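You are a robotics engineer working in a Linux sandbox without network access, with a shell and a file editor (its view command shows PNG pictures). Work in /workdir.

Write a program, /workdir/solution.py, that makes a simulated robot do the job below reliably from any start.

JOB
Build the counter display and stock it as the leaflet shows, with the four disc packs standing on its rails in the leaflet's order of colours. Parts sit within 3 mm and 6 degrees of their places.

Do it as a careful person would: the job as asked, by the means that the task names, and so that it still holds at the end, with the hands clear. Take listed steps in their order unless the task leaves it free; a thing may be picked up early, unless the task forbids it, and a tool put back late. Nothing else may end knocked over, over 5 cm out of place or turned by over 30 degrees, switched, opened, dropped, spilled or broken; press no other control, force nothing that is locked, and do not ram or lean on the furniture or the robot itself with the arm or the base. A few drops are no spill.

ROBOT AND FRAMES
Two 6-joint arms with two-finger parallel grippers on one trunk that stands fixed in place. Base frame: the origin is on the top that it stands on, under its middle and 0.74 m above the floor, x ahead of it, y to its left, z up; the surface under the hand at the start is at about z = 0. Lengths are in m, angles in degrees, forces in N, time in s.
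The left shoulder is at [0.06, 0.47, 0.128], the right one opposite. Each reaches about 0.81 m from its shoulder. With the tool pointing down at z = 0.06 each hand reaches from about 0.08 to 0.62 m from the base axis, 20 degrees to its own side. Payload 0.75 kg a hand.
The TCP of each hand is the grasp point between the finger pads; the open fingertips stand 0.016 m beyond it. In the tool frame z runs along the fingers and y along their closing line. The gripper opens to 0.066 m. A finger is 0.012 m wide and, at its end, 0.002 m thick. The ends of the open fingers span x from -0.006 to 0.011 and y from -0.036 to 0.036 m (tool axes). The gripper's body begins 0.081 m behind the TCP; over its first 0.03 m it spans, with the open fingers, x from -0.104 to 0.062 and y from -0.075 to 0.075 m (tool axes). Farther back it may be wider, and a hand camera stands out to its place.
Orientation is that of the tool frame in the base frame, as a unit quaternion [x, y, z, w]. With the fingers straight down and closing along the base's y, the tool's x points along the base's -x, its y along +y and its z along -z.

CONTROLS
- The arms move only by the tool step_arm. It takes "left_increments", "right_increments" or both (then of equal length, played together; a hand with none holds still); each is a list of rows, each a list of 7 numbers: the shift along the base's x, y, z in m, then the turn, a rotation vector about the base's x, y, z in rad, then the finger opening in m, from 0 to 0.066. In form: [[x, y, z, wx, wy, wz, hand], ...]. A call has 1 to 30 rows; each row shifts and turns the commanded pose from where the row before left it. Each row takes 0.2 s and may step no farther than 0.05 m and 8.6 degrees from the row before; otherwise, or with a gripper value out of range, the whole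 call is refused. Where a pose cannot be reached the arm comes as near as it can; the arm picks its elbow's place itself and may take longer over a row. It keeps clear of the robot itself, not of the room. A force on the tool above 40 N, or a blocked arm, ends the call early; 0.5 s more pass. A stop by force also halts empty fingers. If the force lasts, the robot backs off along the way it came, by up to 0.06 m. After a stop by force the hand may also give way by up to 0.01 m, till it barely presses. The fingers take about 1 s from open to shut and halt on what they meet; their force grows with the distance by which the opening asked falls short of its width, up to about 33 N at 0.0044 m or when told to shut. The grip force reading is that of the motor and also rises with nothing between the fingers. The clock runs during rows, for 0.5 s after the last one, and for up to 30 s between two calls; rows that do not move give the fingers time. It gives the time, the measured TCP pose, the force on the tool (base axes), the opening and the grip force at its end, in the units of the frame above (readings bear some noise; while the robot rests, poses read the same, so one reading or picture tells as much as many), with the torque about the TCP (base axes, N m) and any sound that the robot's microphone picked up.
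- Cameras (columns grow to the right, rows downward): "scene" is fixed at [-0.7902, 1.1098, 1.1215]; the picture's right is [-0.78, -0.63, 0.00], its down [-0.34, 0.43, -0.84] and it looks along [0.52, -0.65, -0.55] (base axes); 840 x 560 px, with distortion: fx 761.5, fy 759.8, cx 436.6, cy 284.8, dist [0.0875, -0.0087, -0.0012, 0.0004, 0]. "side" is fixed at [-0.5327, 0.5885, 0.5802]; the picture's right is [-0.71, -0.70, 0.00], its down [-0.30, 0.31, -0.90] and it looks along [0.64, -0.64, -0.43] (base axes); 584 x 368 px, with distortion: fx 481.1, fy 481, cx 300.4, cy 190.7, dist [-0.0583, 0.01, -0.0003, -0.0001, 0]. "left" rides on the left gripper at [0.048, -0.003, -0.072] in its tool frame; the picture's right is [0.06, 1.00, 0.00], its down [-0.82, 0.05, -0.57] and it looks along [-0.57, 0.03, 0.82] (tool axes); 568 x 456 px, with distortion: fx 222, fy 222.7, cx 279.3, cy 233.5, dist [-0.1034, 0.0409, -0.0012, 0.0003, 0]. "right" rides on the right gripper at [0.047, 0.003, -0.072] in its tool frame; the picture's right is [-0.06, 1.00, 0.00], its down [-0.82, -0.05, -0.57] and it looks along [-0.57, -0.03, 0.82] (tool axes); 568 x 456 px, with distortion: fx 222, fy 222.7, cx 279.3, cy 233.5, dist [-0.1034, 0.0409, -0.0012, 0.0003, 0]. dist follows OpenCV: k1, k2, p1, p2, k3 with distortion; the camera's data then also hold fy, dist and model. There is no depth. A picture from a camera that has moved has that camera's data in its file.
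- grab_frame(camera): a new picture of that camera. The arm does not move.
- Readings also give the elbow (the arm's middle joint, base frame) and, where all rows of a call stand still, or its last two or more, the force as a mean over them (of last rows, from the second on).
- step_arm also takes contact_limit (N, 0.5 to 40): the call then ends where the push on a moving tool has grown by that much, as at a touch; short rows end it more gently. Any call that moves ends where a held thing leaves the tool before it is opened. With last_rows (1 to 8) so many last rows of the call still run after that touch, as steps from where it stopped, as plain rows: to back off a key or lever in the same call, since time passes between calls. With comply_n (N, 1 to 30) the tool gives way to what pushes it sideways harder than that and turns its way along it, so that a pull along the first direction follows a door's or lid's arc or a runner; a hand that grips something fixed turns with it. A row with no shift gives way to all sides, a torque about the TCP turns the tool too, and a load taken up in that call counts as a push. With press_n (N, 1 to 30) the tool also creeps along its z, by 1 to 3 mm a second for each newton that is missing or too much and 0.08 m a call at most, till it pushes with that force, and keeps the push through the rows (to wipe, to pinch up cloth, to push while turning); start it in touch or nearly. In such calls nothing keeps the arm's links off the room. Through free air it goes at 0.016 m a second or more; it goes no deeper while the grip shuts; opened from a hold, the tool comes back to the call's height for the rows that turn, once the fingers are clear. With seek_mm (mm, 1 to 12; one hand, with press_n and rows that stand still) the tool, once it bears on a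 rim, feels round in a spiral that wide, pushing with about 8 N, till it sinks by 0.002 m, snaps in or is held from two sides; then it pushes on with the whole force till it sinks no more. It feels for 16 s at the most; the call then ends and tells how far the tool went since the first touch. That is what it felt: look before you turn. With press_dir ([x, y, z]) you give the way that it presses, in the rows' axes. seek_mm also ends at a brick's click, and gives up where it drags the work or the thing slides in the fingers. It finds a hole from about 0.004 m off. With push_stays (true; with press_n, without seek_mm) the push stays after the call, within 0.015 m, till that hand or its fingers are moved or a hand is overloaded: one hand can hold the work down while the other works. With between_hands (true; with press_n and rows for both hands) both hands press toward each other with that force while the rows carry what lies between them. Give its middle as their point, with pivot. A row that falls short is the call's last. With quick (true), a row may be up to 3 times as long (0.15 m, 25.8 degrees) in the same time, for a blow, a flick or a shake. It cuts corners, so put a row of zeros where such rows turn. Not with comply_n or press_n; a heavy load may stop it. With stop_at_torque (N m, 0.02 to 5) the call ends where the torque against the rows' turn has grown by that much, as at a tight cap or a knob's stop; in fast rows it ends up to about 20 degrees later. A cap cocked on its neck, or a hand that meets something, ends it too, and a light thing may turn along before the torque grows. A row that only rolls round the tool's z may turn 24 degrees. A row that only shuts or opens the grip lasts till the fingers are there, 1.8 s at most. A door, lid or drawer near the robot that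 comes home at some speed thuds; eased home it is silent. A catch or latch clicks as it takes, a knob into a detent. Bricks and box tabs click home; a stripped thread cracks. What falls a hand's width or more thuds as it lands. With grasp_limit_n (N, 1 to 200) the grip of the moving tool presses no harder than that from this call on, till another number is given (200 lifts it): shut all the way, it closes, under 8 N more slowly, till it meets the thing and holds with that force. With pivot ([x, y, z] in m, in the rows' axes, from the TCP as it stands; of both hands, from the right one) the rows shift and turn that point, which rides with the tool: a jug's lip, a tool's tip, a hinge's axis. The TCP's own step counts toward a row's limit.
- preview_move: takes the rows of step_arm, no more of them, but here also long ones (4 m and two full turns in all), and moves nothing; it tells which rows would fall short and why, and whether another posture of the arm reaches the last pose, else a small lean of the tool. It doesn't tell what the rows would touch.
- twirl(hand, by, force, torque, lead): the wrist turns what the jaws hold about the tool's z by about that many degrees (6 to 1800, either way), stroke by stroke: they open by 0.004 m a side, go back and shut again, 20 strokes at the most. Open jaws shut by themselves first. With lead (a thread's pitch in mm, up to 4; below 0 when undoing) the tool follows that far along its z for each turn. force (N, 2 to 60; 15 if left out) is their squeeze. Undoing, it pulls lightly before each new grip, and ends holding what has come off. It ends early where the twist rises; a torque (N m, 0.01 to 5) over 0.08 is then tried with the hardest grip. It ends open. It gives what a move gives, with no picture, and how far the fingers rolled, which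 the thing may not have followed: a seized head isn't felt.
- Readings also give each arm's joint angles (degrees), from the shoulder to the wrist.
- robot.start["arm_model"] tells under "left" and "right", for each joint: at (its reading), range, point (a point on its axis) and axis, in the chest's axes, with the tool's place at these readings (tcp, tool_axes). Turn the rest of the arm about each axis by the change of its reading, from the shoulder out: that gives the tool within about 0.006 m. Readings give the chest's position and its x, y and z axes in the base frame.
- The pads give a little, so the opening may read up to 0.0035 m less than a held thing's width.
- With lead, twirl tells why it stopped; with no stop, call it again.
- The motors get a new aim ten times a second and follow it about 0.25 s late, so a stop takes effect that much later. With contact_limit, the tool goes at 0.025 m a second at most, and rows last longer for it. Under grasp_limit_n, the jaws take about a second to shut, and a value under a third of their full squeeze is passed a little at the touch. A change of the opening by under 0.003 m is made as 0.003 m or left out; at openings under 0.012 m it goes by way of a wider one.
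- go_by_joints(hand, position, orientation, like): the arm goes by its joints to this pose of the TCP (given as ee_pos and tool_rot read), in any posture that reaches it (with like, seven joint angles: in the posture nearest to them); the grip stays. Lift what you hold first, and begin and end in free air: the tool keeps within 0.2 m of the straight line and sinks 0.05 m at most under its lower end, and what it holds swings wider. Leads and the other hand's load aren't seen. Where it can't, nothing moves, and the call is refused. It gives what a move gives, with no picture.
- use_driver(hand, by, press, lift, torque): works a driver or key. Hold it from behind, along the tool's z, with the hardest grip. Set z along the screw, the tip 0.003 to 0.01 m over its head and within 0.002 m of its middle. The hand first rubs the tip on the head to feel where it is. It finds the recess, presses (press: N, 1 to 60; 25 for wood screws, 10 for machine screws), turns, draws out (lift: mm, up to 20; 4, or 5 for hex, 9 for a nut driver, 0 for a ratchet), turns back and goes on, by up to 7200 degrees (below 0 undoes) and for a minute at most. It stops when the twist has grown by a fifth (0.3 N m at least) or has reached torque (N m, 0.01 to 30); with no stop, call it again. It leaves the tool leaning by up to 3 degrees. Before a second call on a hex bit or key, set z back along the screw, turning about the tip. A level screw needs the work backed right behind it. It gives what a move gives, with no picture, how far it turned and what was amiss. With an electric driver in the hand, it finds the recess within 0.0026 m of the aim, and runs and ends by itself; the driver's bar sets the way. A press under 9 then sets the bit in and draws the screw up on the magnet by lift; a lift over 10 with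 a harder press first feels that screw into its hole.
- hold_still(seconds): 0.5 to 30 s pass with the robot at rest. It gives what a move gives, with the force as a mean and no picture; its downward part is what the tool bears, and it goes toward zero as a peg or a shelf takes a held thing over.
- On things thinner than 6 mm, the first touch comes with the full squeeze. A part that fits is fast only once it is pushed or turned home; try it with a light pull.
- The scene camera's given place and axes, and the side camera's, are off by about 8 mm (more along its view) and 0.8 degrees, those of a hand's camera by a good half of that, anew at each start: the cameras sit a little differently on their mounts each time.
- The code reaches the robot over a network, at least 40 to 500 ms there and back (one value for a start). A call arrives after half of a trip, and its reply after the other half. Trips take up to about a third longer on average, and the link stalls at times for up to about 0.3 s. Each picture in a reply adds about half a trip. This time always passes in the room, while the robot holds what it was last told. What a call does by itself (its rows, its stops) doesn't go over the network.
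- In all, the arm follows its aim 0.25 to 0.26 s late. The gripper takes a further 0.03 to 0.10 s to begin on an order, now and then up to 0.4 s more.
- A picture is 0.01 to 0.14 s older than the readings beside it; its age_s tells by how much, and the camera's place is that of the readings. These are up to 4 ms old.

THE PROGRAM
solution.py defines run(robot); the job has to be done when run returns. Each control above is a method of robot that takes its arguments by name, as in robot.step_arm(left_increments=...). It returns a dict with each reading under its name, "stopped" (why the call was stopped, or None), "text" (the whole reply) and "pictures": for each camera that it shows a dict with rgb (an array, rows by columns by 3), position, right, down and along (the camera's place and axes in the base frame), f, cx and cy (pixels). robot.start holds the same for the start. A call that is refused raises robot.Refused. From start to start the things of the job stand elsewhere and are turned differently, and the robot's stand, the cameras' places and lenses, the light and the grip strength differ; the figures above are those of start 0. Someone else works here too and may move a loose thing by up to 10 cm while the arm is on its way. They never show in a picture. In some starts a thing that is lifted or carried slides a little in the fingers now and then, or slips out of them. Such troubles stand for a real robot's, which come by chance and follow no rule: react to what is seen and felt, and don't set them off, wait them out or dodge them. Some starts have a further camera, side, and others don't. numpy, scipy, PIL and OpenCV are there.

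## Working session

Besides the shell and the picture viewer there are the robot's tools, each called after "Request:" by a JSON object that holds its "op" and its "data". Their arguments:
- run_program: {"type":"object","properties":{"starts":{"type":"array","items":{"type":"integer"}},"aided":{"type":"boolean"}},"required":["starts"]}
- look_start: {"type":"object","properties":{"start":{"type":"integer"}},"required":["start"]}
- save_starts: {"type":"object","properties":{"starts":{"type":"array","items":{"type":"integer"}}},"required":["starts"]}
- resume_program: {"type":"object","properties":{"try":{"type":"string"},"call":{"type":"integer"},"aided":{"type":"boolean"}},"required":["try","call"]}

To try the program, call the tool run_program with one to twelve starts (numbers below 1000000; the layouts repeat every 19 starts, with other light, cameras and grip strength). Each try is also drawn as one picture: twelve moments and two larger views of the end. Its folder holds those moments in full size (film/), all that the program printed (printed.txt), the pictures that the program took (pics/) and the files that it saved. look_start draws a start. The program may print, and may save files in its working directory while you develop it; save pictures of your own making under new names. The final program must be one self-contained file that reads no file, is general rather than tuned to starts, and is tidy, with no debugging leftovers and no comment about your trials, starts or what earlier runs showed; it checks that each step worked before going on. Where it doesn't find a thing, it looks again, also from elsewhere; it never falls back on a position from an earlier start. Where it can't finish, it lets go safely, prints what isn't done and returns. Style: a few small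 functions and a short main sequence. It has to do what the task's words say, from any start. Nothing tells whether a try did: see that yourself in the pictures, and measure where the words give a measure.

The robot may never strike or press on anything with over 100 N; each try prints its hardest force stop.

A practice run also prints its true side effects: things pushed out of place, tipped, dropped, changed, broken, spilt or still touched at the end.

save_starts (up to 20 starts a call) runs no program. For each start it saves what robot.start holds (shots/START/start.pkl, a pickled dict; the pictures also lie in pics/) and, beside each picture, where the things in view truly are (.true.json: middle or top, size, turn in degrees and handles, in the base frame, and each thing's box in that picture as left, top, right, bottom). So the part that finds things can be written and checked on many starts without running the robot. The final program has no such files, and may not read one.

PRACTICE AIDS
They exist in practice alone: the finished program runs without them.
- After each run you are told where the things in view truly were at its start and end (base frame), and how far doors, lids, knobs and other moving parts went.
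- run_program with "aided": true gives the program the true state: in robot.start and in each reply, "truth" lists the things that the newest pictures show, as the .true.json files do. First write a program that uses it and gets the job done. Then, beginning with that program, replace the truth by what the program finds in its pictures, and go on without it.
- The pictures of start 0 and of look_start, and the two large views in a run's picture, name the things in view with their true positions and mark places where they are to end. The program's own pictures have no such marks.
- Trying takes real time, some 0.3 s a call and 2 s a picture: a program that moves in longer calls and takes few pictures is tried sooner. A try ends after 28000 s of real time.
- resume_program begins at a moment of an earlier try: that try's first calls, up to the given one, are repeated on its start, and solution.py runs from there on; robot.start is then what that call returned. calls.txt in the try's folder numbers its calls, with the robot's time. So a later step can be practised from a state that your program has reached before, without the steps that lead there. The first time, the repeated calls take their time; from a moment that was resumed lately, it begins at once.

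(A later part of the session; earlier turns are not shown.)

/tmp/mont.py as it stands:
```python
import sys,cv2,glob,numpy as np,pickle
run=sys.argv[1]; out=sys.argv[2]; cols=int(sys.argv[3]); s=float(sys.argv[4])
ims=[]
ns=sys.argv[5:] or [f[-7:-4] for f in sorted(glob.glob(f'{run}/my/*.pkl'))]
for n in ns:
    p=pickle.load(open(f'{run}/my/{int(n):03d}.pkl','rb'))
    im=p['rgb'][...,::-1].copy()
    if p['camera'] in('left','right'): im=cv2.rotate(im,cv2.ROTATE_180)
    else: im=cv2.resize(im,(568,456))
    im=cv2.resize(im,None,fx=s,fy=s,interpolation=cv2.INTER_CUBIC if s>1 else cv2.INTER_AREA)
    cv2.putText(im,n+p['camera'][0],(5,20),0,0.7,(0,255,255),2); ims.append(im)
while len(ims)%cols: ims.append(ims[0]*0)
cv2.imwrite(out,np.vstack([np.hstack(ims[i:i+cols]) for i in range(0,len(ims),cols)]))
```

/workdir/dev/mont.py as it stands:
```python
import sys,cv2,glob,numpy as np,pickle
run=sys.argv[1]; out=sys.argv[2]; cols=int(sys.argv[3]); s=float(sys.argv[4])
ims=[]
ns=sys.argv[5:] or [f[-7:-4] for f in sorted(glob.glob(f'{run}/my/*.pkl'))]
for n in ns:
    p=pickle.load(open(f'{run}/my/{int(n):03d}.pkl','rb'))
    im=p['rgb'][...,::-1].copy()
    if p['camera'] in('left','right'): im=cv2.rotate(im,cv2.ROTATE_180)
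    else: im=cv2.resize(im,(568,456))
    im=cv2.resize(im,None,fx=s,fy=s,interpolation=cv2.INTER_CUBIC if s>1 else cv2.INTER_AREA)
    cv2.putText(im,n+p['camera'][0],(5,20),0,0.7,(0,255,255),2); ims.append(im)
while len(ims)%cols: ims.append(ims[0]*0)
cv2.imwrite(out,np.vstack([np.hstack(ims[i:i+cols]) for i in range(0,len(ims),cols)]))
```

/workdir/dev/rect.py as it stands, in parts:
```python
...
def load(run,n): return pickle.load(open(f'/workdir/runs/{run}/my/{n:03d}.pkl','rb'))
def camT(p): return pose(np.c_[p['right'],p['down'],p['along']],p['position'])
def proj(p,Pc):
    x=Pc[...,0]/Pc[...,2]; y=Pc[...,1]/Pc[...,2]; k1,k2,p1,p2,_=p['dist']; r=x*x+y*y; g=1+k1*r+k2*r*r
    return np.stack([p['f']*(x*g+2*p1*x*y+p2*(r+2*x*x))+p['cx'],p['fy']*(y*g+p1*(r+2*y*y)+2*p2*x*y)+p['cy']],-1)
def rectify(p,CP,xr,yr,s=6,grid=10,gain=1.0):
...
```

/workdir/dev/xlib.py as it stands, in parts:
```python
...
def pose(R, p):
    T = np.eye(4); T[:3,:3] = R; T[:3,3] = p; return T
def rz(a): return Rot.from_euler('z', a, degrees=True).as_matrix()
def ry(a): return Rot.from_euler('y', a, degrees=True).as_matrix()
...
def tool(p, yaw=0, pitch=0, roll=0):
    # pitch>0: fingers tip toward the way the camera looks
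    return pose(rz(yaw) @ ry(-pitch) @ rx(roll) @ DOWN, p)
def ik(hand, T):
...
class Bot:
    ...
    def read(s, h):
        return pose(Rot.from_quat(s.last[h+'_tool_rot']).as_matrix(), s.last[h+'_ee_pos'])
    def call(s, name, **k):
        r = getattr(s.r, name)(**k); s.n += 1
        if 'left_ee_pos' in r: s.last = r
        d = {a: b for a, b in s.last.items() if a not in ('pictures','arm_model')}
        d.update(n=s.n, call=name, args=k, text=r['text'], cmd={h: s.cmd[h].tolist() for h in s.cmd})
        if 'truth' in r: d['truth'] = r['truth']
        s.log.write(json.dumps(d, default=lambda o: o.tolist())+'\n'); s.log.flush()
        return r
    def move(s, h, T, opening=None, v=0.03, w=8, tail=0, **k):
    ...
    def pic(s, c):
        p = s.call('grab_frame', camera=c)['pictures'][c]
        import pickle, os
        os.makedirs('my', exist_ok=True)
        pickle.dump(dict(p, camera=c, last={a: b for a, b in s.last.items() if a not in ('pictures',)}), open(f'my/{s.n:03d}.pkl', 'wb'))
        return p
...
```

View /workdir/v/a.png

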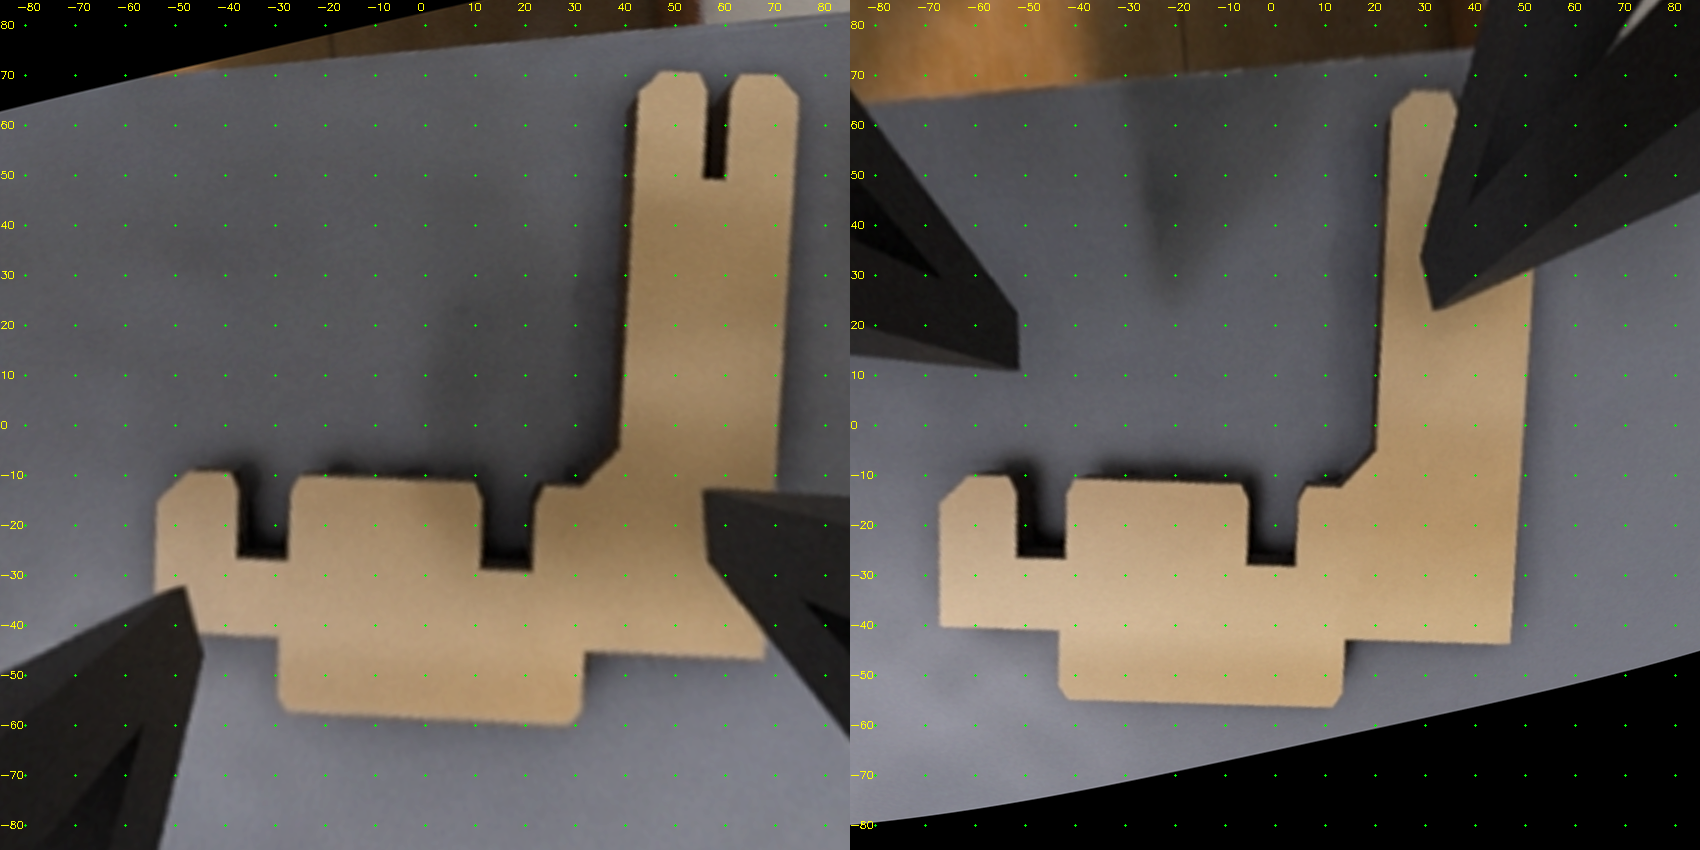

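```bash
cd /workdir && cat > dev/geo.py <<'E'
from rect import *
from scipy.ndimage import map_coordinates
def measure(p,uv,nn,R):
    img=p.setdefault('fl',p['rgb'].astype(np.float32))
    t=np.arange(-R-1,R+1.01,0.5); tt=nn[:,::-1]*[1,-1]
    pr=0
    for o in (-1,0,1):
        q=(uv[:,None]+t[None,:,None]*nn[:,None]+o*tt[:,None]).astype(np.float32)
        pr=pr+cv2.remap(img,q[...,0],q[...,1],cv2.INTER_CUBIC)/3
    g=np.linalg.norm(pr[:,3:]-pr[:,:-3],axis=2); tc=(t[3:]+t[:-3])/2
    k=np.clip(np.argmax(g*np.exp(-0.5*(tc/R)**2),1),1,len(tc)-2); i=np.arange(len(k))
    a,b,c=g[i,k-1],g[i,k],g[i,k+1]; ok=(b>=a)&(b>=c)&(b>6)
    d=tc[k]+0.25*(a-c)/np.minimum(a-2*b+c,-1e-6)
    return d,ok
def segs(poly,z=0,closed=True):
    P=np.c_[np.array(poly,float),np.full(len(poly),z)]; Q=np.roll(P,-1,0)
    S=np.stack([P,Q],1); return S if closed else S[:-1]
def geofit(pics,T0,fun,par,free,Rs=(10,6,4,2.5,2,1.5,1.5),step=1.0,hide=None,margin=0.7):
    T=[t.copy() for t in T0]; par=dict(par)
    for it,R in enumerate(Rs):
        S=fun(par); L=np.linalg.norm(S[:,1]-S[:,0],axis=1)
        idx=[];fr=[]
        for i,l in enumerate(L):
            n=max(1,int((l-2*margin)/step)); m=min(margin/l,0.5); idx+=[i]*n; fr+=list(m+(1-2*m)*(np.arange(n)+0.5)/n)
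        idx=np.array(idx); fr=np.array(fr)[:,None]
        pts=lambda S:(S[idx,0]*(1-fr)+S[idx,1]*fr)/1000
        D=(S[idx,1]-S[idx,0])/L[idx,None]; obs=[]
        for p,t in zip(pics,T):
            Pc=pts(S)@t[:3,:3].T+t[:3,3]; uv=proj(p,Pc); tv=proj(p,Pc+1e-4*D@t[:3,:3].T)-uv; tv/=np.linalg.norm(tv,axis=1)[:,None]; nn=tv[:,::-1]*[1,-1]
            d,ok=measure(p,uv,nn,R); ok&=(uv>3).all(1)&(uv<[564,452]).all(1)
            if 'hid' in p: ok&=p['hid'][np.clip(uv[:,1],0,455).astype(int),np.clip(uv[:,0],0,567).astype(int)]==0
            obs.append((ok,(uv+d[:,None]*nn)[ok],nn[ok]))
        fre=free if it>=3 else []
        def unpack(v):
            q=dict(par); q.update({k:par[k]+x for k,x in zip(fre,v[6*len(T):])})
            return q,[pose(t[:3,:3]@Rot.from_rotvec(v[6*i:6*i+3]/100).as_matrix(),t[:3,3]+v[6*i+3:6*i+6]/1000) for i,t in enumerate(T)]
        def res(v):
            q,Ts=unpack(v); P=pts(fun(q))
            return np.concatenate([((proj(p,P[ok]@t[:3,:3].T+t[:3,3])-m)*nn).sum(1) for p,t,(ok,m,nn) in zip(pics,Ts,obs)]+[v*0.02])
        r=least_squares(res,np.zeros(6*len(T)+len(fre)),loss='cauchy',f_scale=max(0.25,R/6)); par,T=unpack(r.x)
    print('med res',np.median(abs(r.fun)).round(3),{k:round(float(par[k]),2) for k in free})
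    return par,T
def finger_mask(p,thr=45):
    g=cv2.blur(p['rgb'].max(2),(3,3))<thr
    g=cv2.morphologyEx(g.astype(np.uint8),cv2.MORPH_OPEN,np.ones((7,7),np.uint8))
    n,l=cv2.connectedComponents(g); keep=set(l[-1])|set(l[200:,0])|set(l[200:,-1]); keep.discard(0)
    p['hid']=cv2.dilate(np.isin(l,list(keep)).astype(np.uint8),np.ones((9,9),np.uint8)); return p
def overlay(p,T,S,xr,yr,s=6,gain=1.2):
    im=rectify(p,T,xr,yr,s,gain=gain)
    for a,b in S:
        f=lambda q:(int((q[0]-xr[0])*s*16),int((yr[1]-q[1])*s*16))
        cv2.line(im,f(a),f(b),(0,0,255),1,cv2.LINE_AA,4)
    return im
E
cat > /tmp/g1.py <<'E'
import sys; sys.path.insert(0,'/workdir/dev')
from geo import *
def side(q):
    g=type('o',(),q); y0=g.y0; y1=y0+120; top=127-g.td
    notch=lambda c:[(c+g.nw/2+g.fw,g.fh),(c+g.nw/2,g.fh-g.fd),(c+g.nw/2,g.nb),(c-g.nw/2,g.nb),(c-g.nw/2,g.fh-g.fd),(c-g.nw/2-g.fw,g.fh)]
    return segs([(y0,0),(-g.tw,0),(-g.tw,-g.td+g.cd),(-g.tw+g.cw,-g.td),(g.tw-g.cw,-g.td),(g.tw,-g.td+g.cd),(g.tw,0),(y1,0),(y1,top-g.pc),(y1-g.pc,top),
      (g.sc+g.sw/2+g.sf,top),(g.sc+g.sw/2,top-g.sd),(g.sc+g.sw/2,g.sb),(g.sc-g.sw/2,g.sb),(g.sc-g.sw/2,top-g.sd),(g.sc-g.sw/2-g.sf,top),(g.py+g.pc,top),(g.py,top-g.pc),(g.py,g.fh+g.gu),(g.py-g.gu,g.fh)]+notch(g.n2)+notch(g.n1)+[(y0+g.fc,g.fh),(y0,g.fh-g.fc)])
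par=dict(y0=-55,td=15,tw=30,cd=3,cw=1.5,pc=4,sc=50,sw=4.6,sf=1.5,sd=3,sb=91,py=34,fh=32,gu=7,n1=-35,n2=13,nw=10.4,fw=1.5,fd=3,nb=15,fc=6)
pics=[finger_mask(load('007_start3',n)) for n in (49,55,47,53)]
T=[]
for p,(c,sc) in zip(pics,(((1,-43.5),1),((-14.5,-42),1),((-14,-42),1),((1,-43.5),1))):
    T.append(np.linalg.inv(camT(p))@pose(rz(-9),[0.383,0.548,0.009])@pose(rz(-2),[c[0]/1000,c[1]/1000,0]))
par,T=geofit(pics,T,side,par,list(par),Rs=(12,10,6,4,2.5,2,1.5,1.5))
cv2.imwrite('v/a.png',np.hstack([overlay(p,t,side(par),(-62,72),(-22,118),3.6) for p,t in zip(pics,T)]))
def sign(q):
    g=type('o',(),q)
    n=lambda c:[(c-g.nw/2-g.fw,0),(c-g.nw/2,g.fd),(c-g.nw/2,g.nh),(c+g.nw/2,g.nh),(c+g.nw/2,g.fd),(c+g.nw/2+g.fw,0)]
    return segs([(-115,g.cb),(-115+g.cb,0)]+n(-g.c)+n(g.c)+[(115-g.cb,0),(115,g.cb),(115,g.h-g.ct),(115-g.ct,g.h),(-115+g.ct,g.h),(-115,g.h-g.ct)])
par=dict(nw=10,fw=1.5,fd=3,nh=15,c=97,cb=1.5,ct=1.5,h=60)
pics=[finger_mask(load('007_start3',n)) for n in (105,107,109,111)]
T=[np.linalg.inv(camT(p))@pose(rz(-83),[0.279,0.032,0.026])@pose(np.eye(3),[0,-0.03,0]) for p in pics]
par,T=geofit(pics,T,sign,par,list(par),Rs=(20,12,10,6,4,2.5,2,1.5,1.5))
cv2.imwrite('v/b.png',np.vstack([overlay(p,t,sign(par),(-122,122),(-7,68),5,1) for p,t in zip(pics[1:3],T[1:3])]))
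def base(q):
    g=type('o',(),q); r=g.r
    rect=lambda cx,cy,w,h:segs([(cx-w/2,cy-h/2),(cx+w/2,cy-h/2),(cx+w/2,cy+h/2),(cx-w/2,cy+h/2)])
    o=np.array([[(-110,g.h,0),(110,g.h,0)],[(-110,-g.h,0),(110,-g.h,0)],[(g.l,-62,0),(g.l,62,0)],[(-g.l,-62,0),(-g.l,62,0)]])
    return np.concatenate([o,rect(-g.sx,g.sy,g.sw,g.sl),rect(g.sx,g.sy,g.sw,g.sl),rect(g.tx,g.ty,g.tl,g.tw)])
par=dict(r=8,h=72.5,l=120,sx=97,sy=0,sw=10,sl=61,tx=0,ty=-58,tl=15,tw=5)
import json,glob
def old(n,c='left'):
    d=json.load(open(f'runs/004_start10/pics/{n:03d}_{c}.json')); d['rgb']=cv2.imread(f'runs/004_start10/pics/{n:03d}_{c}.png')[...,::-1].copy(); return d
pics=[finger_mask(old(n),38) for n in (3,6,13,15)]
T=[np.linalg.inv(camT(p))@pose(rz(-98),[0.327,0.02,0.022]) for p in pics]
par,T=geofit(pics,T,base,par,[],Rs=(25,20,12,10,6,4))
par,T=geofit(pics,T,base,par,list(par)[1:2]+list(par)[3:],Rs=(6,6,6,6,4,2.5,2,1.5,1.5))
cv2.imwrite('v/c.png',np.hstack([overlay(p,t,base(par),(-125,125),(-78,78),3.8,1.5) for p,t in zip(pics[1::2],T[1::2])]))
E
python3 /tmp/g1.py; python3 -c "
import cv2,numpy as np
ims=[cv2.imread(f'/workdir/v/{c}.png') for c in 'abc']; w=max(i.shape[1] for i in ims)
cv2.imwrite('/workdir/v/a.png',np.vstack([np.pad(i,((0,0),(0,w-i.shape[1]),(0,0))) for i in ims]))"
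```

```text
med res 0.062 {'y0': -54.99, 'td': 14.98, 'tw': 30.06, 'cd': 3.11, 'cw': 2.07, 'pc': 4.06, 'sc': 49.96, 'sw': 4.27, 'sf': 2.81, 'sd': 1.67, 'sb': 92.15, 'py': 34.84, 'fh': 32.21, 'gu': 7.41, 'n1': -33.93, 'n2': 14.0, 'nw': 10.25, 'fw': 1.9, 'fd': 2.85, 'nb': 15.27, 'fc': 6.14}
med res 0.098 {'nw': 9.57, 'fw': -0.02, 'fd': 5.23, 'nh': 13.95, 'c': 97.05, 'cb': 2.46, 'ct': 2.36, 'h': 60.2}
med res 0.187 {}
med res 0.114 {'h': 72.66, 'sx': 96.98, 'sy': 2.64, 'sw': 9.46, 'sl': 60.24, 'tx': 0.05, 'ty': -59.06, 'tl': 16.3, 'tw': 4.4}
```

View /workdir/v/a.png

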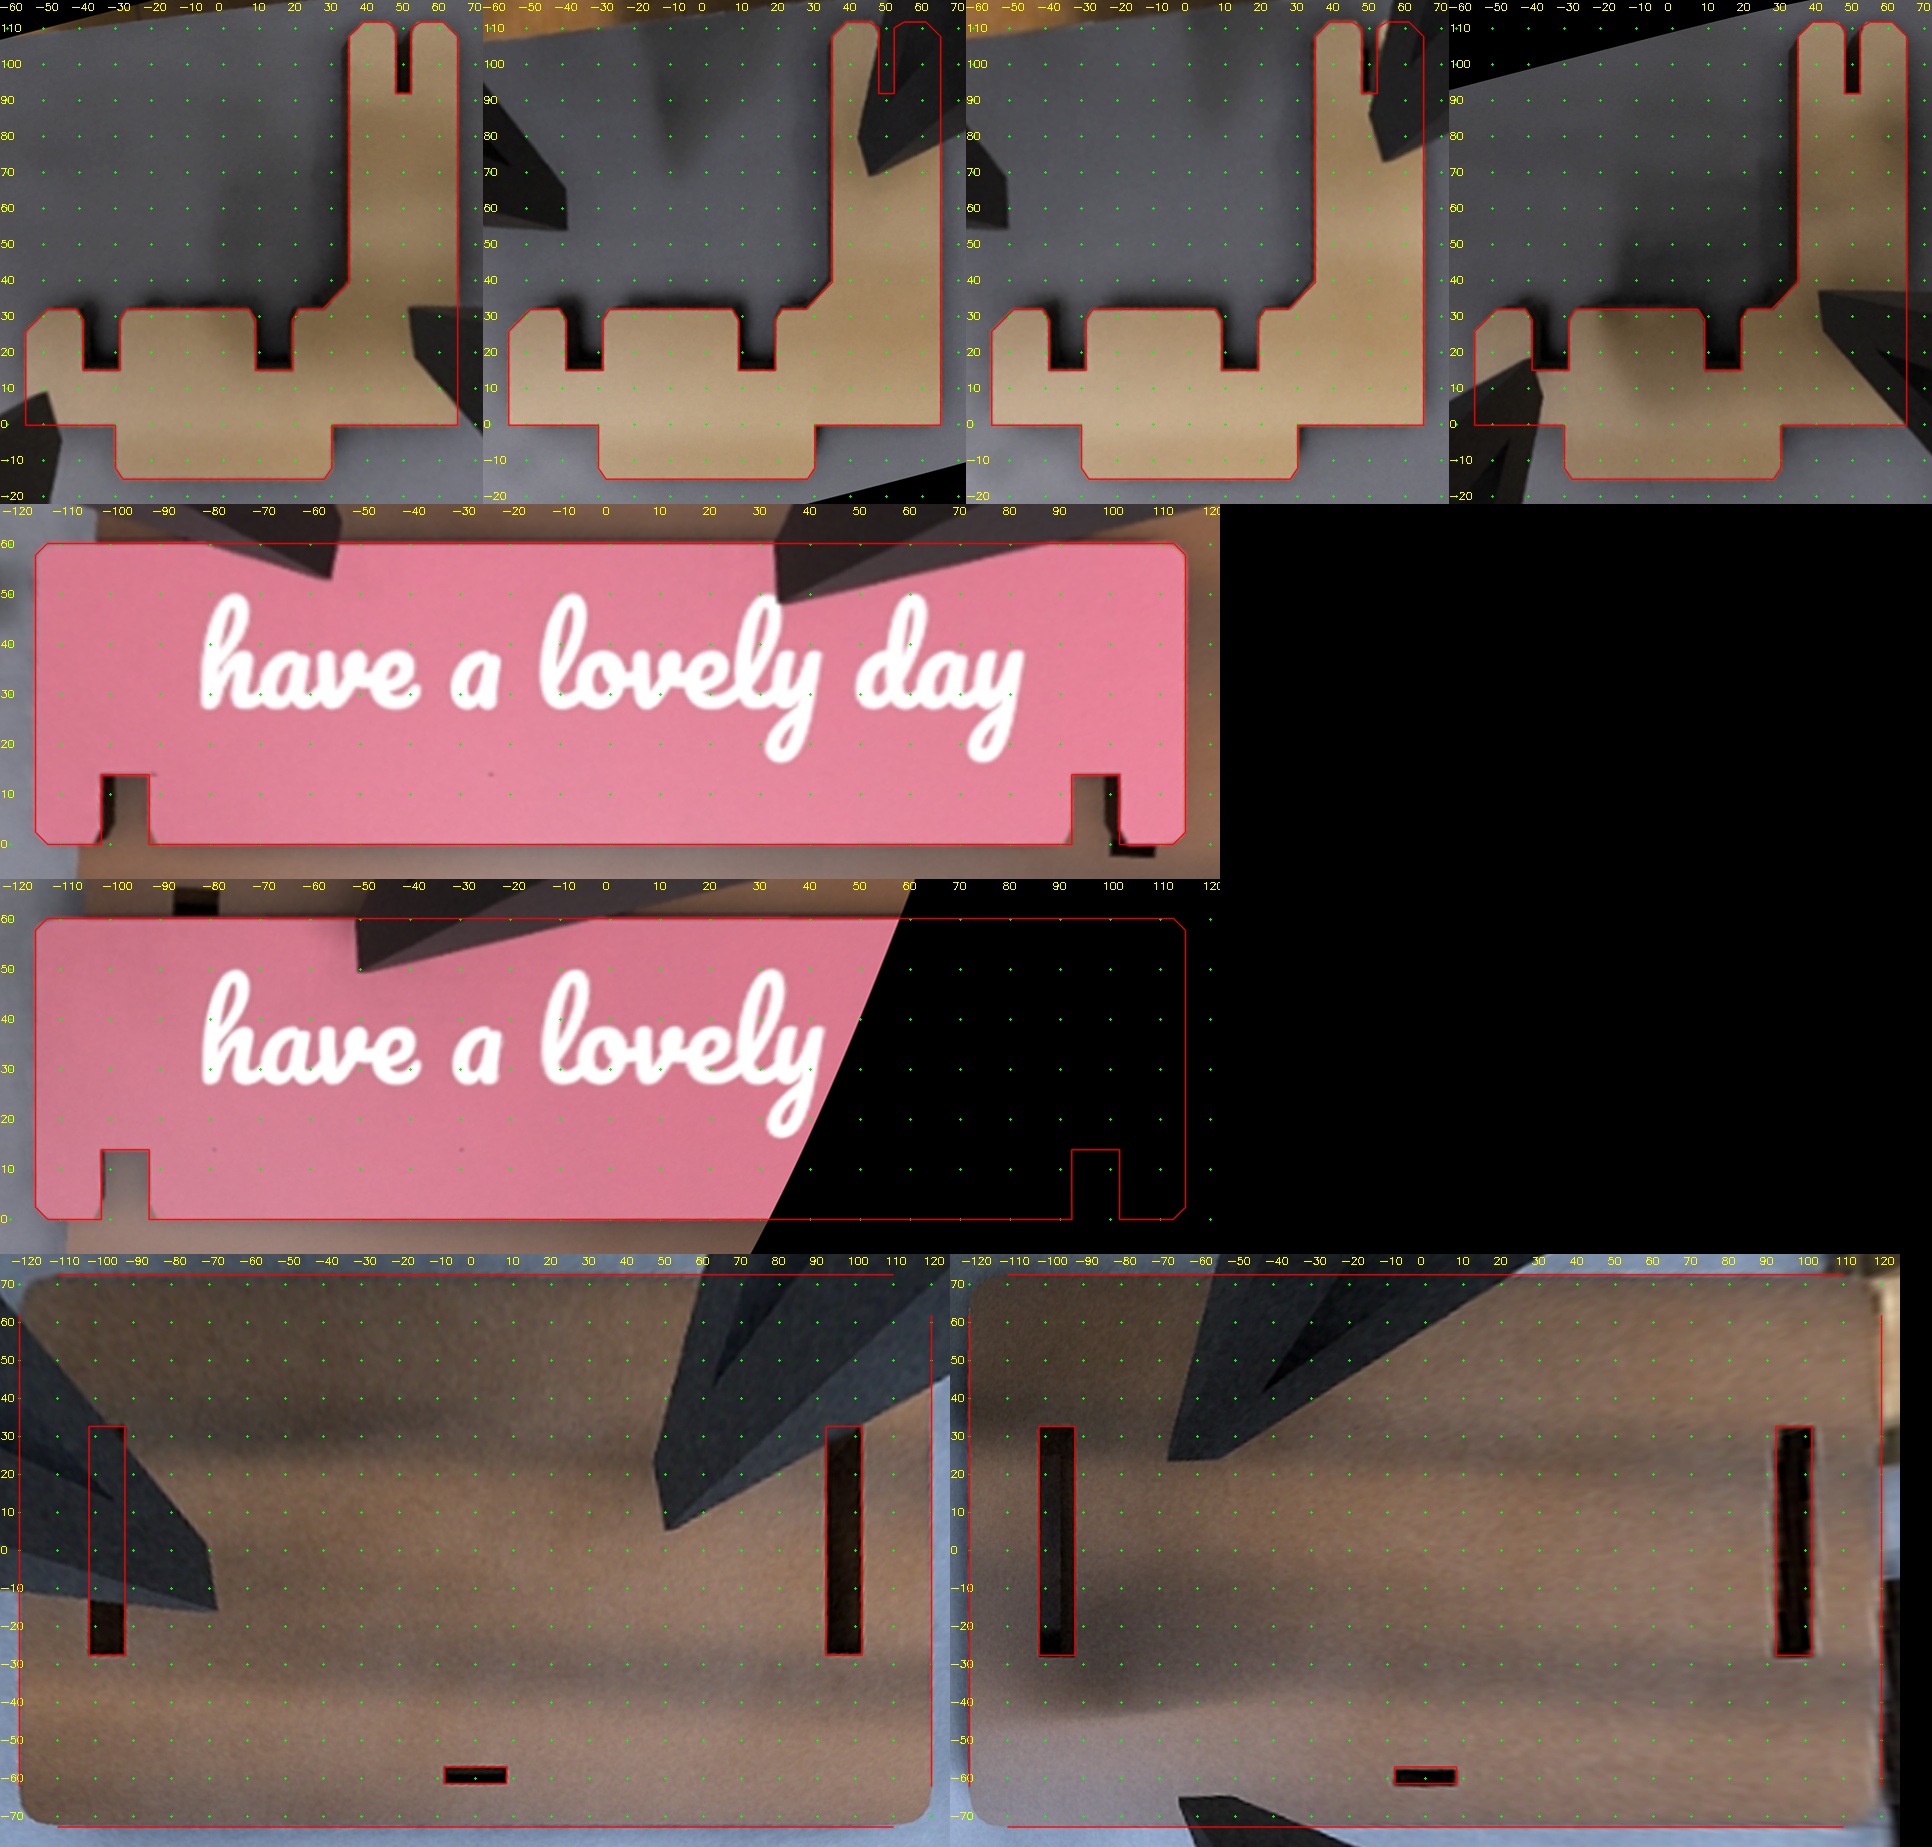

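```bash
cd /workdir
cat > /tmp/t.py <<'E'
import sys; sys.path.insert(0,'/workdir/dev')
from rect import *
L=[json.loads(l) for l in open('runs/004_start10/log.jsonl')]
prev={}
for d in L:
    if d['call']!='step_arm': continue
    h='left' if 'left_increments' in d['args'] else 'right'
    qc=ik(h,np.array(d['cmd'][h])); qr=ik(h,pose(Rot.from_quat(d[h+'_tool_rot']).as_matrix(),d[h+'_ee_pos']))
    if h in prev and (h=='right' or d['n']<30): print(d['n'],h[0],'dq',(qc-prev[h][0]).round(2),'moved',(qr-prev[h][1]).round(2),'err',(qc-qr).round(2))
    prev[h]=qc,qr
# camera in tool
for n in (3,5,7,9,15,17,21,23,43,45,47,49):
    p=load('007_start3',n); h=p['camera']; T=pose(Rot.from_quat(p['last'][h+'_tool_rot']).as_matrix(),p['last'][h+'_ee_pos'])
    X=np.linalg.inv(T)@camT(p); print(h,(X[:3,3]*1000).round(1),X[:3,2].round(3),X[:3,0].round(3))
E
python3 /tmp/t.py | cut -c1-170
```

```text
4 l dq [ 0.    1.2   7.58  0.   -8.79  0.  ] moved [ 0.01  0.92  6.88 -0.06 -8.88  0.16] err [ 0.09  0.98 -0.61  0.18  0.25  0.29]
6 l dq [ -3.26 -10.02  24.57   0.   -14.55 -11.26] moved [ -2.99  -9.18  24.78   0.24 -14.66 -10.96] err [-0.17  0.14 -0.82 -0.06  0.36 -0.01]
8 l dq [  8.51   7.78 -12.85   0.     5.07   8.51] moved [  8.27   6.72 -11.97  -0.06   4.92   8.29] err [ 0.07  1.2  -1.71  0.    0.5   0.21]
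10 l dq [ -11.74   -8.54    1.9     0.      6.64 -101.74] moved [ -11.82   -5.71   -0.45    1.34    8.91 -101.84] err [ 0.14 -1.64  0.65 -1.34 -1.76  0.31]
12 l dq [ 0.    3.64  6.29  0.   -9.93 -0.  ] moved [-0.1   2.05  5.68  0.1  -9.69 -0.33] err [ 0.25 -0.05  1.26 -1.44 -2.01  0.64]
14 l dq [  6.6  -16.02  -0.06   0.    16.08  54.6 ] moved [  6.07 -15.31   1.41  -0.48  14.26  54.03] err [ 0.78 -0.76 -0.2  -0.97 -0.18  1.21]
16 l dq [-13.14  -7.62   2.02   0.     5.6   16.86] moved [-12.43  -7.76   1.2   -0.41   5.56  17.48] err [ 0.07 -0.62  0.61 -0.55 -0.14  0.59]
18 l dq [-13.23  -5.35  11.95   0.    -6.6  -13.23] moved [-13.35  -5.68  12.21   0.17  -6.5  -12.85] err [ 0.19 -0.29  0.36 -0.72 -0.24  0.21]
20 l dq [ -18.43   -3.57    0.01    0.      3.56 -108.43] moved [ -18.38   -2.21   -1.6     0.19    6.55 -108.19] err [ 0.13 -1.65  1.96 -0.91 -3.23 -0.03]
22 l dq [-11.8    7.49  -4.5    0.    -2.99 -11.8 ] moved [-11.67   6.98  -4.49  -0.33  -2.75 -11.68] err [-0.   -1.14  1.95 -0.58 -3.46 -0.16]
24 l dq [ -6.87   7.6    8.98   9.87 -12.53 -10.59] moved [ -6.76   6.83   9.01   9.3  -12.73 -10.21] err [-0.12 -0.37  1.93 -0.01 -3.27 -0.53]
26 l dq [  0.    -4.8  -13.7   -0.6   18.25   3.12] moved [ -0.01  -3.25 -13.5   -0.27  18.05   2.69] err [-0.11 -1.92  1.72 -0.34 -3.08 -0.11]
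28 l dq [ 37.28 -13.96   5.3   -9.27   4.87 127.88] moved [ 36.3  -15.62   6.96  -8.55   2.24 126.93] err [ 0.87 -0.26  0.06 -1.05 -0.45  0.85]
44 r dq [  9.52   8.37  11.56   0.   -19.94  29.52] moved [  9.91   6.68  13.08  -0.77 -20.43  30.  ] err [-0.05  1.4  -0.23  0.   -0.43 -0.28]
46 r dq [  3.24   3.4   11.1    0.   -14.5    8.24] moved [  3.14   2.75  11.15  -0.16 -14.22   8.03] err [ 0.06  2.04 -0.28  0.16 -0.72 -0.06]
48 r dq [-9.58 -9.73 13.98  0.   -4.25 -9.58] moved [-9.2  -9.65 13.98  0.12 -3.93 -9.26] err [-0.32  1.96 -0.28  0.04 -1.04 -0.39]
50 r dq [ -15.95   -1.28    1.09    0.      0.19 -105.95] moved [ -17.64   -0.17    0.27    1.5     1.71 -108.31] err [ 1.38  0.86  0.54 -1.46 -2.56  1.98]
52 r dq [ 14.31  -0.16 -18.96   0.    19.12  14.31] moved [ 14.12   0.31 -18.67  -0.18  18.47  14.43] err [ 1.57  0.39  0.24 -1.28 -1.91  1.86]
54 r dq [ -6.49  38.46 -42.42   0.     3.96  78.51] moved [ -5.    38.06 -40.99  -0.82   1.88  79.51] err [ 0.07  0.79 -1.18 -0.47  0.16  0.86]
56 r dq [  0.     0.91   2.52   0.    -3.43 -73.  ] moved [ -0.29   1.41   0.86   0.71  -2.05 -72.71] err [ 0.36  0.29  0.47 -1.18 -1.22  0.57]
58 r dq [ 15.08   8.04 -23.86  -7.9    9.68  88.41] moved [ 15.04   7.15 -21.34  -8.77   7.57  88.45] err [ 0.41  1.17 -2.05 -0.31  0.88  0.53]
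60 r dq [ -9.3    7.2  -18.64   7.9   17.58  -9.64] moved [ -9.08   7.33 -18.18   7.75  17.16  -9.03] err [ 0.18  1.04 -2.51 -0.16  1.3  -0.07]
62 r dq [ -1.67  -5.22  16.67   0.   -11.45  -1.67] moved [ -1.5   -3.81  15.61   0.03 -11.22  -1.64] err [ 0.01 -0.37 -1.45 -0.19  1.07 -0.11]
64 r dq [  7.56 -14.29  17.18 -15.41 -15.91   9.94] moved [  7.14 -14.1   16.09 -15.02 -15.24   8.79] err [ 0.43 -0.55 -0.35 -0.58  0.41  1.05]
66 r dq [ 10.35  20.16 -23.04  -1.87   5.69   9.34] moved [ 10.51  18.63 -21.08  -2.1    4.94   9.76] err [ 0.27  0.97 -2.31 -0.34  1.16  0.62]
68 r dq [ 3.04 -4.17  4.9  17.27  9.48  1.68] moved [ 3.13 -2.73  3.8  16.4   9.71  2.25] err [ 0.18 -0.47 -1.22  0.53  0.93  0.05]
70 r dq [-0.1   0.12 -0.21  0.    0.09 -0.1 ] moved [ 0.01 -0.01  0.    0.    0.01  0.01] err [ 0.07 -0.33 -1.43  0.53  1.   -0.06]
71 r dq [-0.1   0.12 -0.21  0.    0.09 -0.1 ] moved [-0.01 -0.1   0.15  0.05 -0.15 -0.01] err [-0.02 -0.11 -1.79  0.48  1.24 -0.14]
72 r dq [-0.1   0.12 -0.21  0.    0.09 -0.1 ] moved [ 0.    0.11 -0.23 -0.01  0.37 -0.  ] err [-0.12 -0.1  -1.77  0.49  0.96 -0.24]
73 r dq [-0.1   0.12 -0.21  0.    0.09 -0.1 ] moved [ 0.01 -0.02 -0.07  0.    0.08  0.01] err [-0.22  0.04 -1.91  0.49  0.96 -0.35]
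74 r dq [-0.1   0.12 -0.21  0.    0.09 -0.1 ] moved [-0.03 -0.06 -0.09  0.05  0.05 -0.03] err [-0.3   0.23 -2.04  0.43  1.   -0.42]
75 r dq [ 0.1  -0.12  0.21  0.   -0.09  0.1 ] moved [ 0.   -0.   -0.04  0.    0.04 -0.  ] err [-0.2   0.11 -1.79  0.43  0.88 -0.32]
76 r dq [ 0.1  -0.12  0.21  0.   -0.09  0.1 ] moved [-0.01  0.01 -0.04 -0.    0.03 -0.01] err [-0.09 -0.03 -1.54  0.43  0.76 -0.21]
77 r dq [ 0.1  -0.12  0.21  0.   -0.09  0.1 ] moved [ 0.04 -0.05  0.06 -0.1  -0.07  0.04] err [-0.03 -0.1  -1.4   0.53  0.74 -0.16]
78 r dq [ 0.1  -0.12  0.21  0.   -0.09  0.1 ] moved [-0.04 -0.06  0.2   0.11 -0.34 -0.04] err [ 0.11 -0.16 -1.39  0.43  1.   -0.02]
79 r dq [ 0.1  -0.12  0.21  0.   -0.09  0.1 ] moved [ 0.01 -0.01  0.    0.    0.01  0.01] err [ 0.2  -0.27 -1.18  0.43  0.9   0.07]
80 r dq [ 0.05  0.23 -0.39  0.    0.16  0.05] moved [ 0.01 -0.01  0.02  0.   -0.01  0.12] err [ 0.24 -0.03 -1.59  0.43  1.07  0.  ]
81 r dq [ 0.05  0.23 -0.39  0.    0.16  0.05] moved [ 0.03 -0.01 -0.01 -0.05  0.13  0.04] err [ 0.26  0.21 -1.97  0.48  1.1   0.02]
82 r dq [ 0.05  0.23 -0.39  0.    0.16  0.05] moved [ 0.03 -0.02 -0.43  0.05  0.35  0.02] err [ 0.29  0.46 -1.93  0.42  0.92  0.05]
83 r dq [ 0.05  0.23 -0.4   0.    0.17  0.05] moved [ 0.1   0.08 -0.59 -0.05  0.36  0.09] err [ 0.24  0.61 -1.74  0.47  0.73  0.01]
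84 r dq [ 0.05  0.23 -0.4   0.    0.17  0.05] moved [ 0.07 -0.03 -0.07  0.05 -0.01  0.07] err [ 0.22  0.88 -2.07  0.42  0.9  -0.01]
85 r dq [-0.05 -0.23  0.4   0.   -0.17 -0.05] moved [ 0.03  0.02 -0.19 -0.05  0.01  0.03] err [ 0.14  0.62 -1.48  0.46  0.72 -0.09]
86 r dq [-0.05 -0.23  0.4   0.   -0.17 -0.05] moved [ 0.01  0.1  -0.18  0.    0.07  0.01] err [ 0.08  0.29 -0.91  0.46  0.48 -0.15]
87 r dq [-0.05 -0.23  0.39  0.   -0.16 -0.05] moved [-0.02 -0.07  0.14  0.05 -0.17 -0.02] err [ 0.04  0.12 -0.65  0.41  0.49 -0.19]
88 r dq [-0.05 -0.23  0.39  0.   -0.16 -0.05] moved [ 0.02  0.    0.19 -0.05 -0.09  0.03] err [-0.04 -0.11 -0.45  0.46  0.41 -0.27]
89 r dq [-0.05 -0.23  0.39  0.   -0.16 -0.05] moved [-0.01 -0.11  1.19  0.04 -0.66 -0.  ] err [-0.08 -0.22 -1.25  0.42  0.92 -0.32]
90 r dq [ 0.    0.   -0.19  0.    0.19  0.  ] moved [ 0.03  0.02 -0.03 -0.05  0.11 -0.08] err [-0.11 -0.24 -1.41  0.48  0.99 -0.24]
91 r dq [ 0.    0.   -0.19  0.    0.19  0.  ] moved [-0.   -0.06  0.1  -0.01  0.21 -0.  ] err [-0.11 -0.18 -1.7   0.48  0.97 -0.24]
92 r dq [ 0.    0.   -0.19  0.    0.19  0.  ] moved [-0.05 -0.09  0.1   0.1   0.05 -0.05] err [-0.07 -0.09 -1.99  0.38  1.12 -0.19]
93 r dq [ 0.    0.   -0.2   0.    0.19  0.  ] moved [ 0.02  0.11 -0.59 -0.05  0.58  0.01] err [-0.08 -0.2  -1.59  0.44  0.73 -0.2 ]
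94 r dq [ 0.    0.   -0.2   0.    0.19  0.  ] moved [ 0.   -0.1  -0.1   0.05  0.1   0.  ] err [-0.09 -0.1  -1.69  0.38  0.82 -0.2 ]
95 r dq [ 0.   -0.    0.2   0.   -0.19  0.  ] moved [-0.   -0.   -0.04  0.    0.04  0.11] err [-0.09 -0.1  -1.45  0.38  0.59 -0.32]
96 r dq [ 0.   -0.    0.2   0.   -0.19  0.  ] moved [-0.04  0.1  -0.24  0.   -0.12 -0.15] err [-0.05 -0.21 -1.02  0.38  0.52 -0.16]
97 r dq [ 0.   -0.    0.19  0.   -0.19  0.  ] moved [ 0.02 -0.02  0.04 -0.05 -0.17  0.02] err [-0.07 -0.19 -0.87  0.42  0.5  -0.19]
98 r dq [ 0.   -0.    0.19  0.   -0.19  0.  ] moved [ 0.02 -0.06  0.12  0.01 -0.31  0.03] err [-0.09 -0.13 -0.79  0.42  0.63 -0.21]
99 r dq [ 0.   -0.    0.19  0.   -0.19  0.  ] moved [ 0.02 -0.08  0.32 -0.05 -0.4   0.02] err [-0.11 -0.05 -0.92  0.46  0.83 -0.23]
100 r dq [0. 0. 0. 0. 0. 0.] moved [-0.01  0.02  0.16  0.05 -0.02 -0.01] err [-0.1  -0.07 -1.09  0.42  0.86 -0.22]
102 r dq [0. 0. 0. 0. 0. 0.] moved [-0.01 -0.02  0.04 -0.   -0.02 -0.01] err [-0.1  -0.05 -1.12  0.42  0.87 -0.22]
104 r dq [0. 0. 0. 0. 0. 0.] moved [ 0.   -0.03  0.04  0.   -0.01  0.  ] err [-0.1  -0.01 -1.16  0.42  0.88 -0.22]
106 r dq [0. 0. 0. 0. 0. 0.] moved [ 0.   -0.03  0.06  0.   -0.02  0.  ] err [-0.1   0.02 -1.22  0.42  0.9  -0.23]
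108 r dq [0. 0. 0. 0. 0. 0.] moved [ 0.   -0.03  0.04  0.   -0.01  0.  ] err [-0.11  0.06 -1.26  0.42  0.91 -0.23]
right [ 48.4   2.9 -70.2] [-0.574 -0.034  0.818] [-0.059  0.998 -0.001]
right [ 48.4   3.2 -70.1] [-0.576 -0.033  0.817] [-0.06   0.998 -0.002]
right [ 48.2   2.7 -70. ] [-0.576 -0.033  0.817] [-0.058  0.998 -0.   ]
right [ 48.2   2.9 -70.2] [-0.576 -0.033  0.817] [-0.061  0.998 -0.003]
right [ 48.3   2.8 -70.1] [-0.575 -0.033  0.817] [-0.059  0.998 -0.002]
right [ 47.5   4.1 -70.4] [-0.575 -0.035  0.818] [-0.06   0.998  0.   ]
right [ 48.2   2.9 -70.1] [-0.575 -0.033  0.817] [-0.058  0.998 -0.001]
right [ 48.8   3.1 -70.4] [-0.574 -0.034  0.818] [-0.061  0.998 -0.001]
left [ 47.1  -2.8 -70.6] [-0.575  0.035  0.817] [ 0.061  0.998 -0.   ]
left [ 47.1  -2.8 -70.9] [-0.575  0.036  0.817] [ 0.06   0.998 -0.002]
left [ 47.3  -2.9 -70.8] [-0.575  0.032  0.817] [0.058 0.998 0.001]
left [ 47.6  -2.5 -70.8] [-0.574  0.035  0.818] [0.06  0.998 0.   ]
```

```bash
cd /workdir && cat >> dev/xlib.py <<'E'
def fk(hand, q, frames=False):
    sg = 1 if hand == 'left' else -1
    A = rz(-sg*q[0]); S = np.array([0.06, 0.47*sg, 0.128])
    U = A @ ry(q[1] + 11.31); E = S + 0.30594*U[:,2]
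    F = A @ ry(q[1] + q[2]); W = E + 0.3*F[:,2]
    G = F @ rz(-sg*q[3]); H = G @ ry(q[4]); R = H @ rz(-sg*q[5])
    T = pose(R, W + 0.2*R[:,2])
    if frames:
        ax = np.array([-sg*A[:,2], A[:,1], A[:,1], -sg*F[:,2], G[:,1], -sg*R[:,2]]); pt = np.array([S,S,E,W,W,W])
        return T, np.r_[np.cross(ax, T[:3,3]-pt).T, ax.T], E
    return T
E
cat > solution.py <<'E'
import sys; sys.path.insert(0,'/workdir/dev')
from xlib import *
def run(robot):
    b=Bot(robot)
    b.move('right',tool([0.25,-0.3,0.25],0))
    for h,T in (('left',tool([0.3,0.08,0.15],0,-15)),):
        b.move(h,T,tail=4); q=ik(h,T); print(fk(h,q)-T)
        for j,st in enumerate((0.08,0.15,0.2,0.15,0.15,0.12)):
            for s in [1]*12+[-1]*24+[1]*12:
                q[j]+=s*st; b.move(h,fk(h,q),tail=2)
            b.pic(h)
        for k in range(5): b.call('hold_still',seconds=5)
E

```

```text
(no output)
```

Request:
{"op": "run_program", "data": {"starts": [3]}}

```text
start 3: the program ran to its end; ended at 377 s after 301 calls; force stops 0; side effects: none; picture: runs/008_start3/film.png
truly, at the start (base frame, m): display base middle [0.279, 0.02, 0.011], turned -87.0 degrees; display side middle [0.377, 0.349, 0.069], turned -112.0 degrees; display side middle [0.357, 0.299, 0.069], turned -112.0 degrees; price tag middle [0.332, 0.252, 0.025], turned -112.0 degrees; header sign middle [0.218, 0.317, 0.035], turned -79.0 degrees; beaded rail middle [0.202, -0.274, 0.019], turned -99.0 degrees; beaded rail middle [0.253, -0.282, 0.019], turned -99.0 degrees; disc pack middle [0.265, -0.454, 0.035], turned 14.0 degrees; disc pack middle [0.419, -0.071, 0.035], turned -156.0 degrees; disc pack middle [0.435, -0.38, 0.035], turned -19.0 degrees; disc pack middle [0.132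, -0.017, 0.035], turned -140.0 degrees; pack rest middle [0.37, -0.245, 0.007], turned -90.0 degrees; leaflet middle [0.566, 0.034, 0.133], turned -87.0 degrees; rail rest middle [0.227, -0.278, 0.011], turned -99.0 degrees; parts rack middle [0.352, 0.3, 0.01], turned -112.0 degrees; sign rest middle [0.218, 0.317, 0.008], turned -79.0 degrees
truly, at the end (base frame, m): display base middle [0.279, 0.02, 0.011], turned -87.0 degrees; display side middle [0.377, 0.349, 0.069], turned -112.0 degrees; display side middle [0.357, 0.299, 0.069], turned -112.0 degrees; price tag middle [0.332, 0.252, 0.025], turned -112.0 degrees; header sign middle [0.218, 0.317, 0.035], turned -79.0 degrees; beaded rail middle [0.202, -0.274, 0.019], turned -99.0 degrees; beaded rail middle [0.253, -0.282, 0.019], turned -99.0 degrees; disc pack middle [0.265, -0.454, 0.035], turned 14.0 degrees; disc pack middle [0.419, -0.071, 0.035], turned -156.0 degrees; disc pack middle [0.435, -0.38, 0.035], turned -19.0 degrees; disc pack middle [0.132, -0.017, 0.035], turned -140.0 degrees; rail rest middle [0.227, -0.278, 0.011], turned -99.0 degrees; parts rack middle [0.352, 0.3, 0.01], turned -112.0 degrees; leaflet middle [0.566, 0.034, 0.133], turned -87.0 degrees; pack rest middle [0.37, -0.245, 0.007], turned -90.0 degrees; sign rest middle [0.218, 0.317, 0.008], turned -79.0 degrees
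[[ 1.11022302e-16 -2.74298434e-17  1.11022302e-16 -4.71283876e-07]
 [-1.39796979e-16 -2.22044605e-16 -9.36401189e-17  6.29964052e-07]
 [-5.55111512e-17 -7.94128749e-17  1.11022302e-16  6.13798725e-07]
 [ 0.00000000e+00  0.00000000e+00  0.00000000e+00  0.00000000e+00]]
```

```bash
cd /workdir && cat > dev/plot.py <<'E'
import numpy as np, cv2
COL=[(200,0,0),(0,0,220),(0,150,0),(0,150,220),(180,0,180),(150,150,0),(0,0,0)]
def panel(series,title='',w=600,h=200,dots=False):
    im=np.full((h,w,3),255,np.uint8)
    xs=np.concatenate([np.asarray(s[0],float) for s in series]); ys=np.concatenate([np.asarray(s[1],float) for s in series])
    x0,x1,y0,y1=np.nanmin(xs),np.nanmax(xs)+1e-9,np.nanmin(ys),np.nanmax(ys)+1e-9
    f=lambda x,y:(int(40+(x-x0)/(x1-x0)*(w-45)),int(h-15-(y-y0)/(y1-y0)*(h-30)))
    for y in np.linspace(y0,y1,5):
        cv2.line(im,f(x0,y),f(x1,y),(230,230,230)); cv2.putText(im,f'{y:.2f}',(0,f(x0,y)[1]+3),0,0.33,(0,0,0))
    for x in np.linspace(x0,x1,5): cv2.putText(im,f'{x:.1f}',(f(x,y0)[0]-22,h-2),0,0.33,(0,0,0))
    for s,c in zip(series,COL*5):
        P=[f(x,y) for x,y in zip(*s) if np.isfinite(y)]
        if dots:
            for p in P: cv2.circle(im,p,2,c,-1)
        else: cv2.polylines(im,[np.array(P)],False,c,1,cv2.LINE_AA)
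    cv2.putText(im,title,(50,11),0,0.4,(0,0,0)); return im
def grid(ims,cols,out):
    ims=list(ims)
    while len(ims)%cols: ims.append(ims[0]*0)
    cv2.imwrite(out,np.vstack([np.hstack(ims[i:i+cols]) for i in range(0,len(ims),cols)]))
E
cat > dev/jl.py <<'E'
from rect import *
from plot import *
def qread(h,d):
    T=pose(Rot.from_quat(d[h+'_tool_rot']).as_matrix(),d[h+'_ee_pos']); qa=np.delete(d[h+'_joint angles'],2)
    def f(q):
        A,J,E=fk(h,q,True)
        return np.r_[(q-qa)/0.03,(A[:3,3]-T[:3,3])/5e-5,(E-d[h+'_elbow'])/5e-5,Rot.from_matrix(A[:3,:3]@T[:3,:3].T).as_rotvec()/6e-4]
    r=least_squares(f,qa); return r.x,r.fun,qa
def jlog(run,h):
    o=[]
    for l in open(f'/workdir/runs/{run}/log.jsonl'):
        d=json.loads(l)
        if d['call'] not in('step_arm','hold_still'): continue
        qc=ik(h,np.array(d['cmd'][h])); q,fun,qa=qread(h,d); J=fk(h,q,True)[1]
        tau=J.T@np.r_[d.get(h+'_mean force',d[h+'_force']),d[h+'_moment']]
        o.append((qc,q,qa,tau,fun))
    return [np.array(x) for x in zip(*o)]
E
python3 - <<'E'
import sys; sys.path.insert(0,'/workdir/dev')
from jl import *
qc,q,qa,tau,fun=[x[1:] for x in jlog('008_start3','left')]
print(fun.mean(0).round(1),fun.std(0).round(1))
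n=np.arange(len(q)); ims=[]
for j in range(6):
    ims+=[panel([(n,qc[:,j]),(n,q[:,j]),(n,qa[:,j])],f'joint {j} cmd(blue) fused(red) read(green)',1100,220),panel([(qc[:,j]-q[:,j],tau[:,j])],'tau vs err',500,220,True)]
cv2.imwrite('v/a.png',np.vstack([np.hstack(ims[i:i+2]) for i in range(0,12,2)]))
E
```

```text
[ 0.3 -3.5  2.  -2.   0.2  0.9 -0.8 -0.8  0.5  3.6  0.5 -0.7  0.1 -0.4 -1.1] [1.2 1.4 1.5 1.9 1.6 0.8 1.4 1.1 0.9 4.1 2.9 3.4 1.4 1.8 1. ]
```

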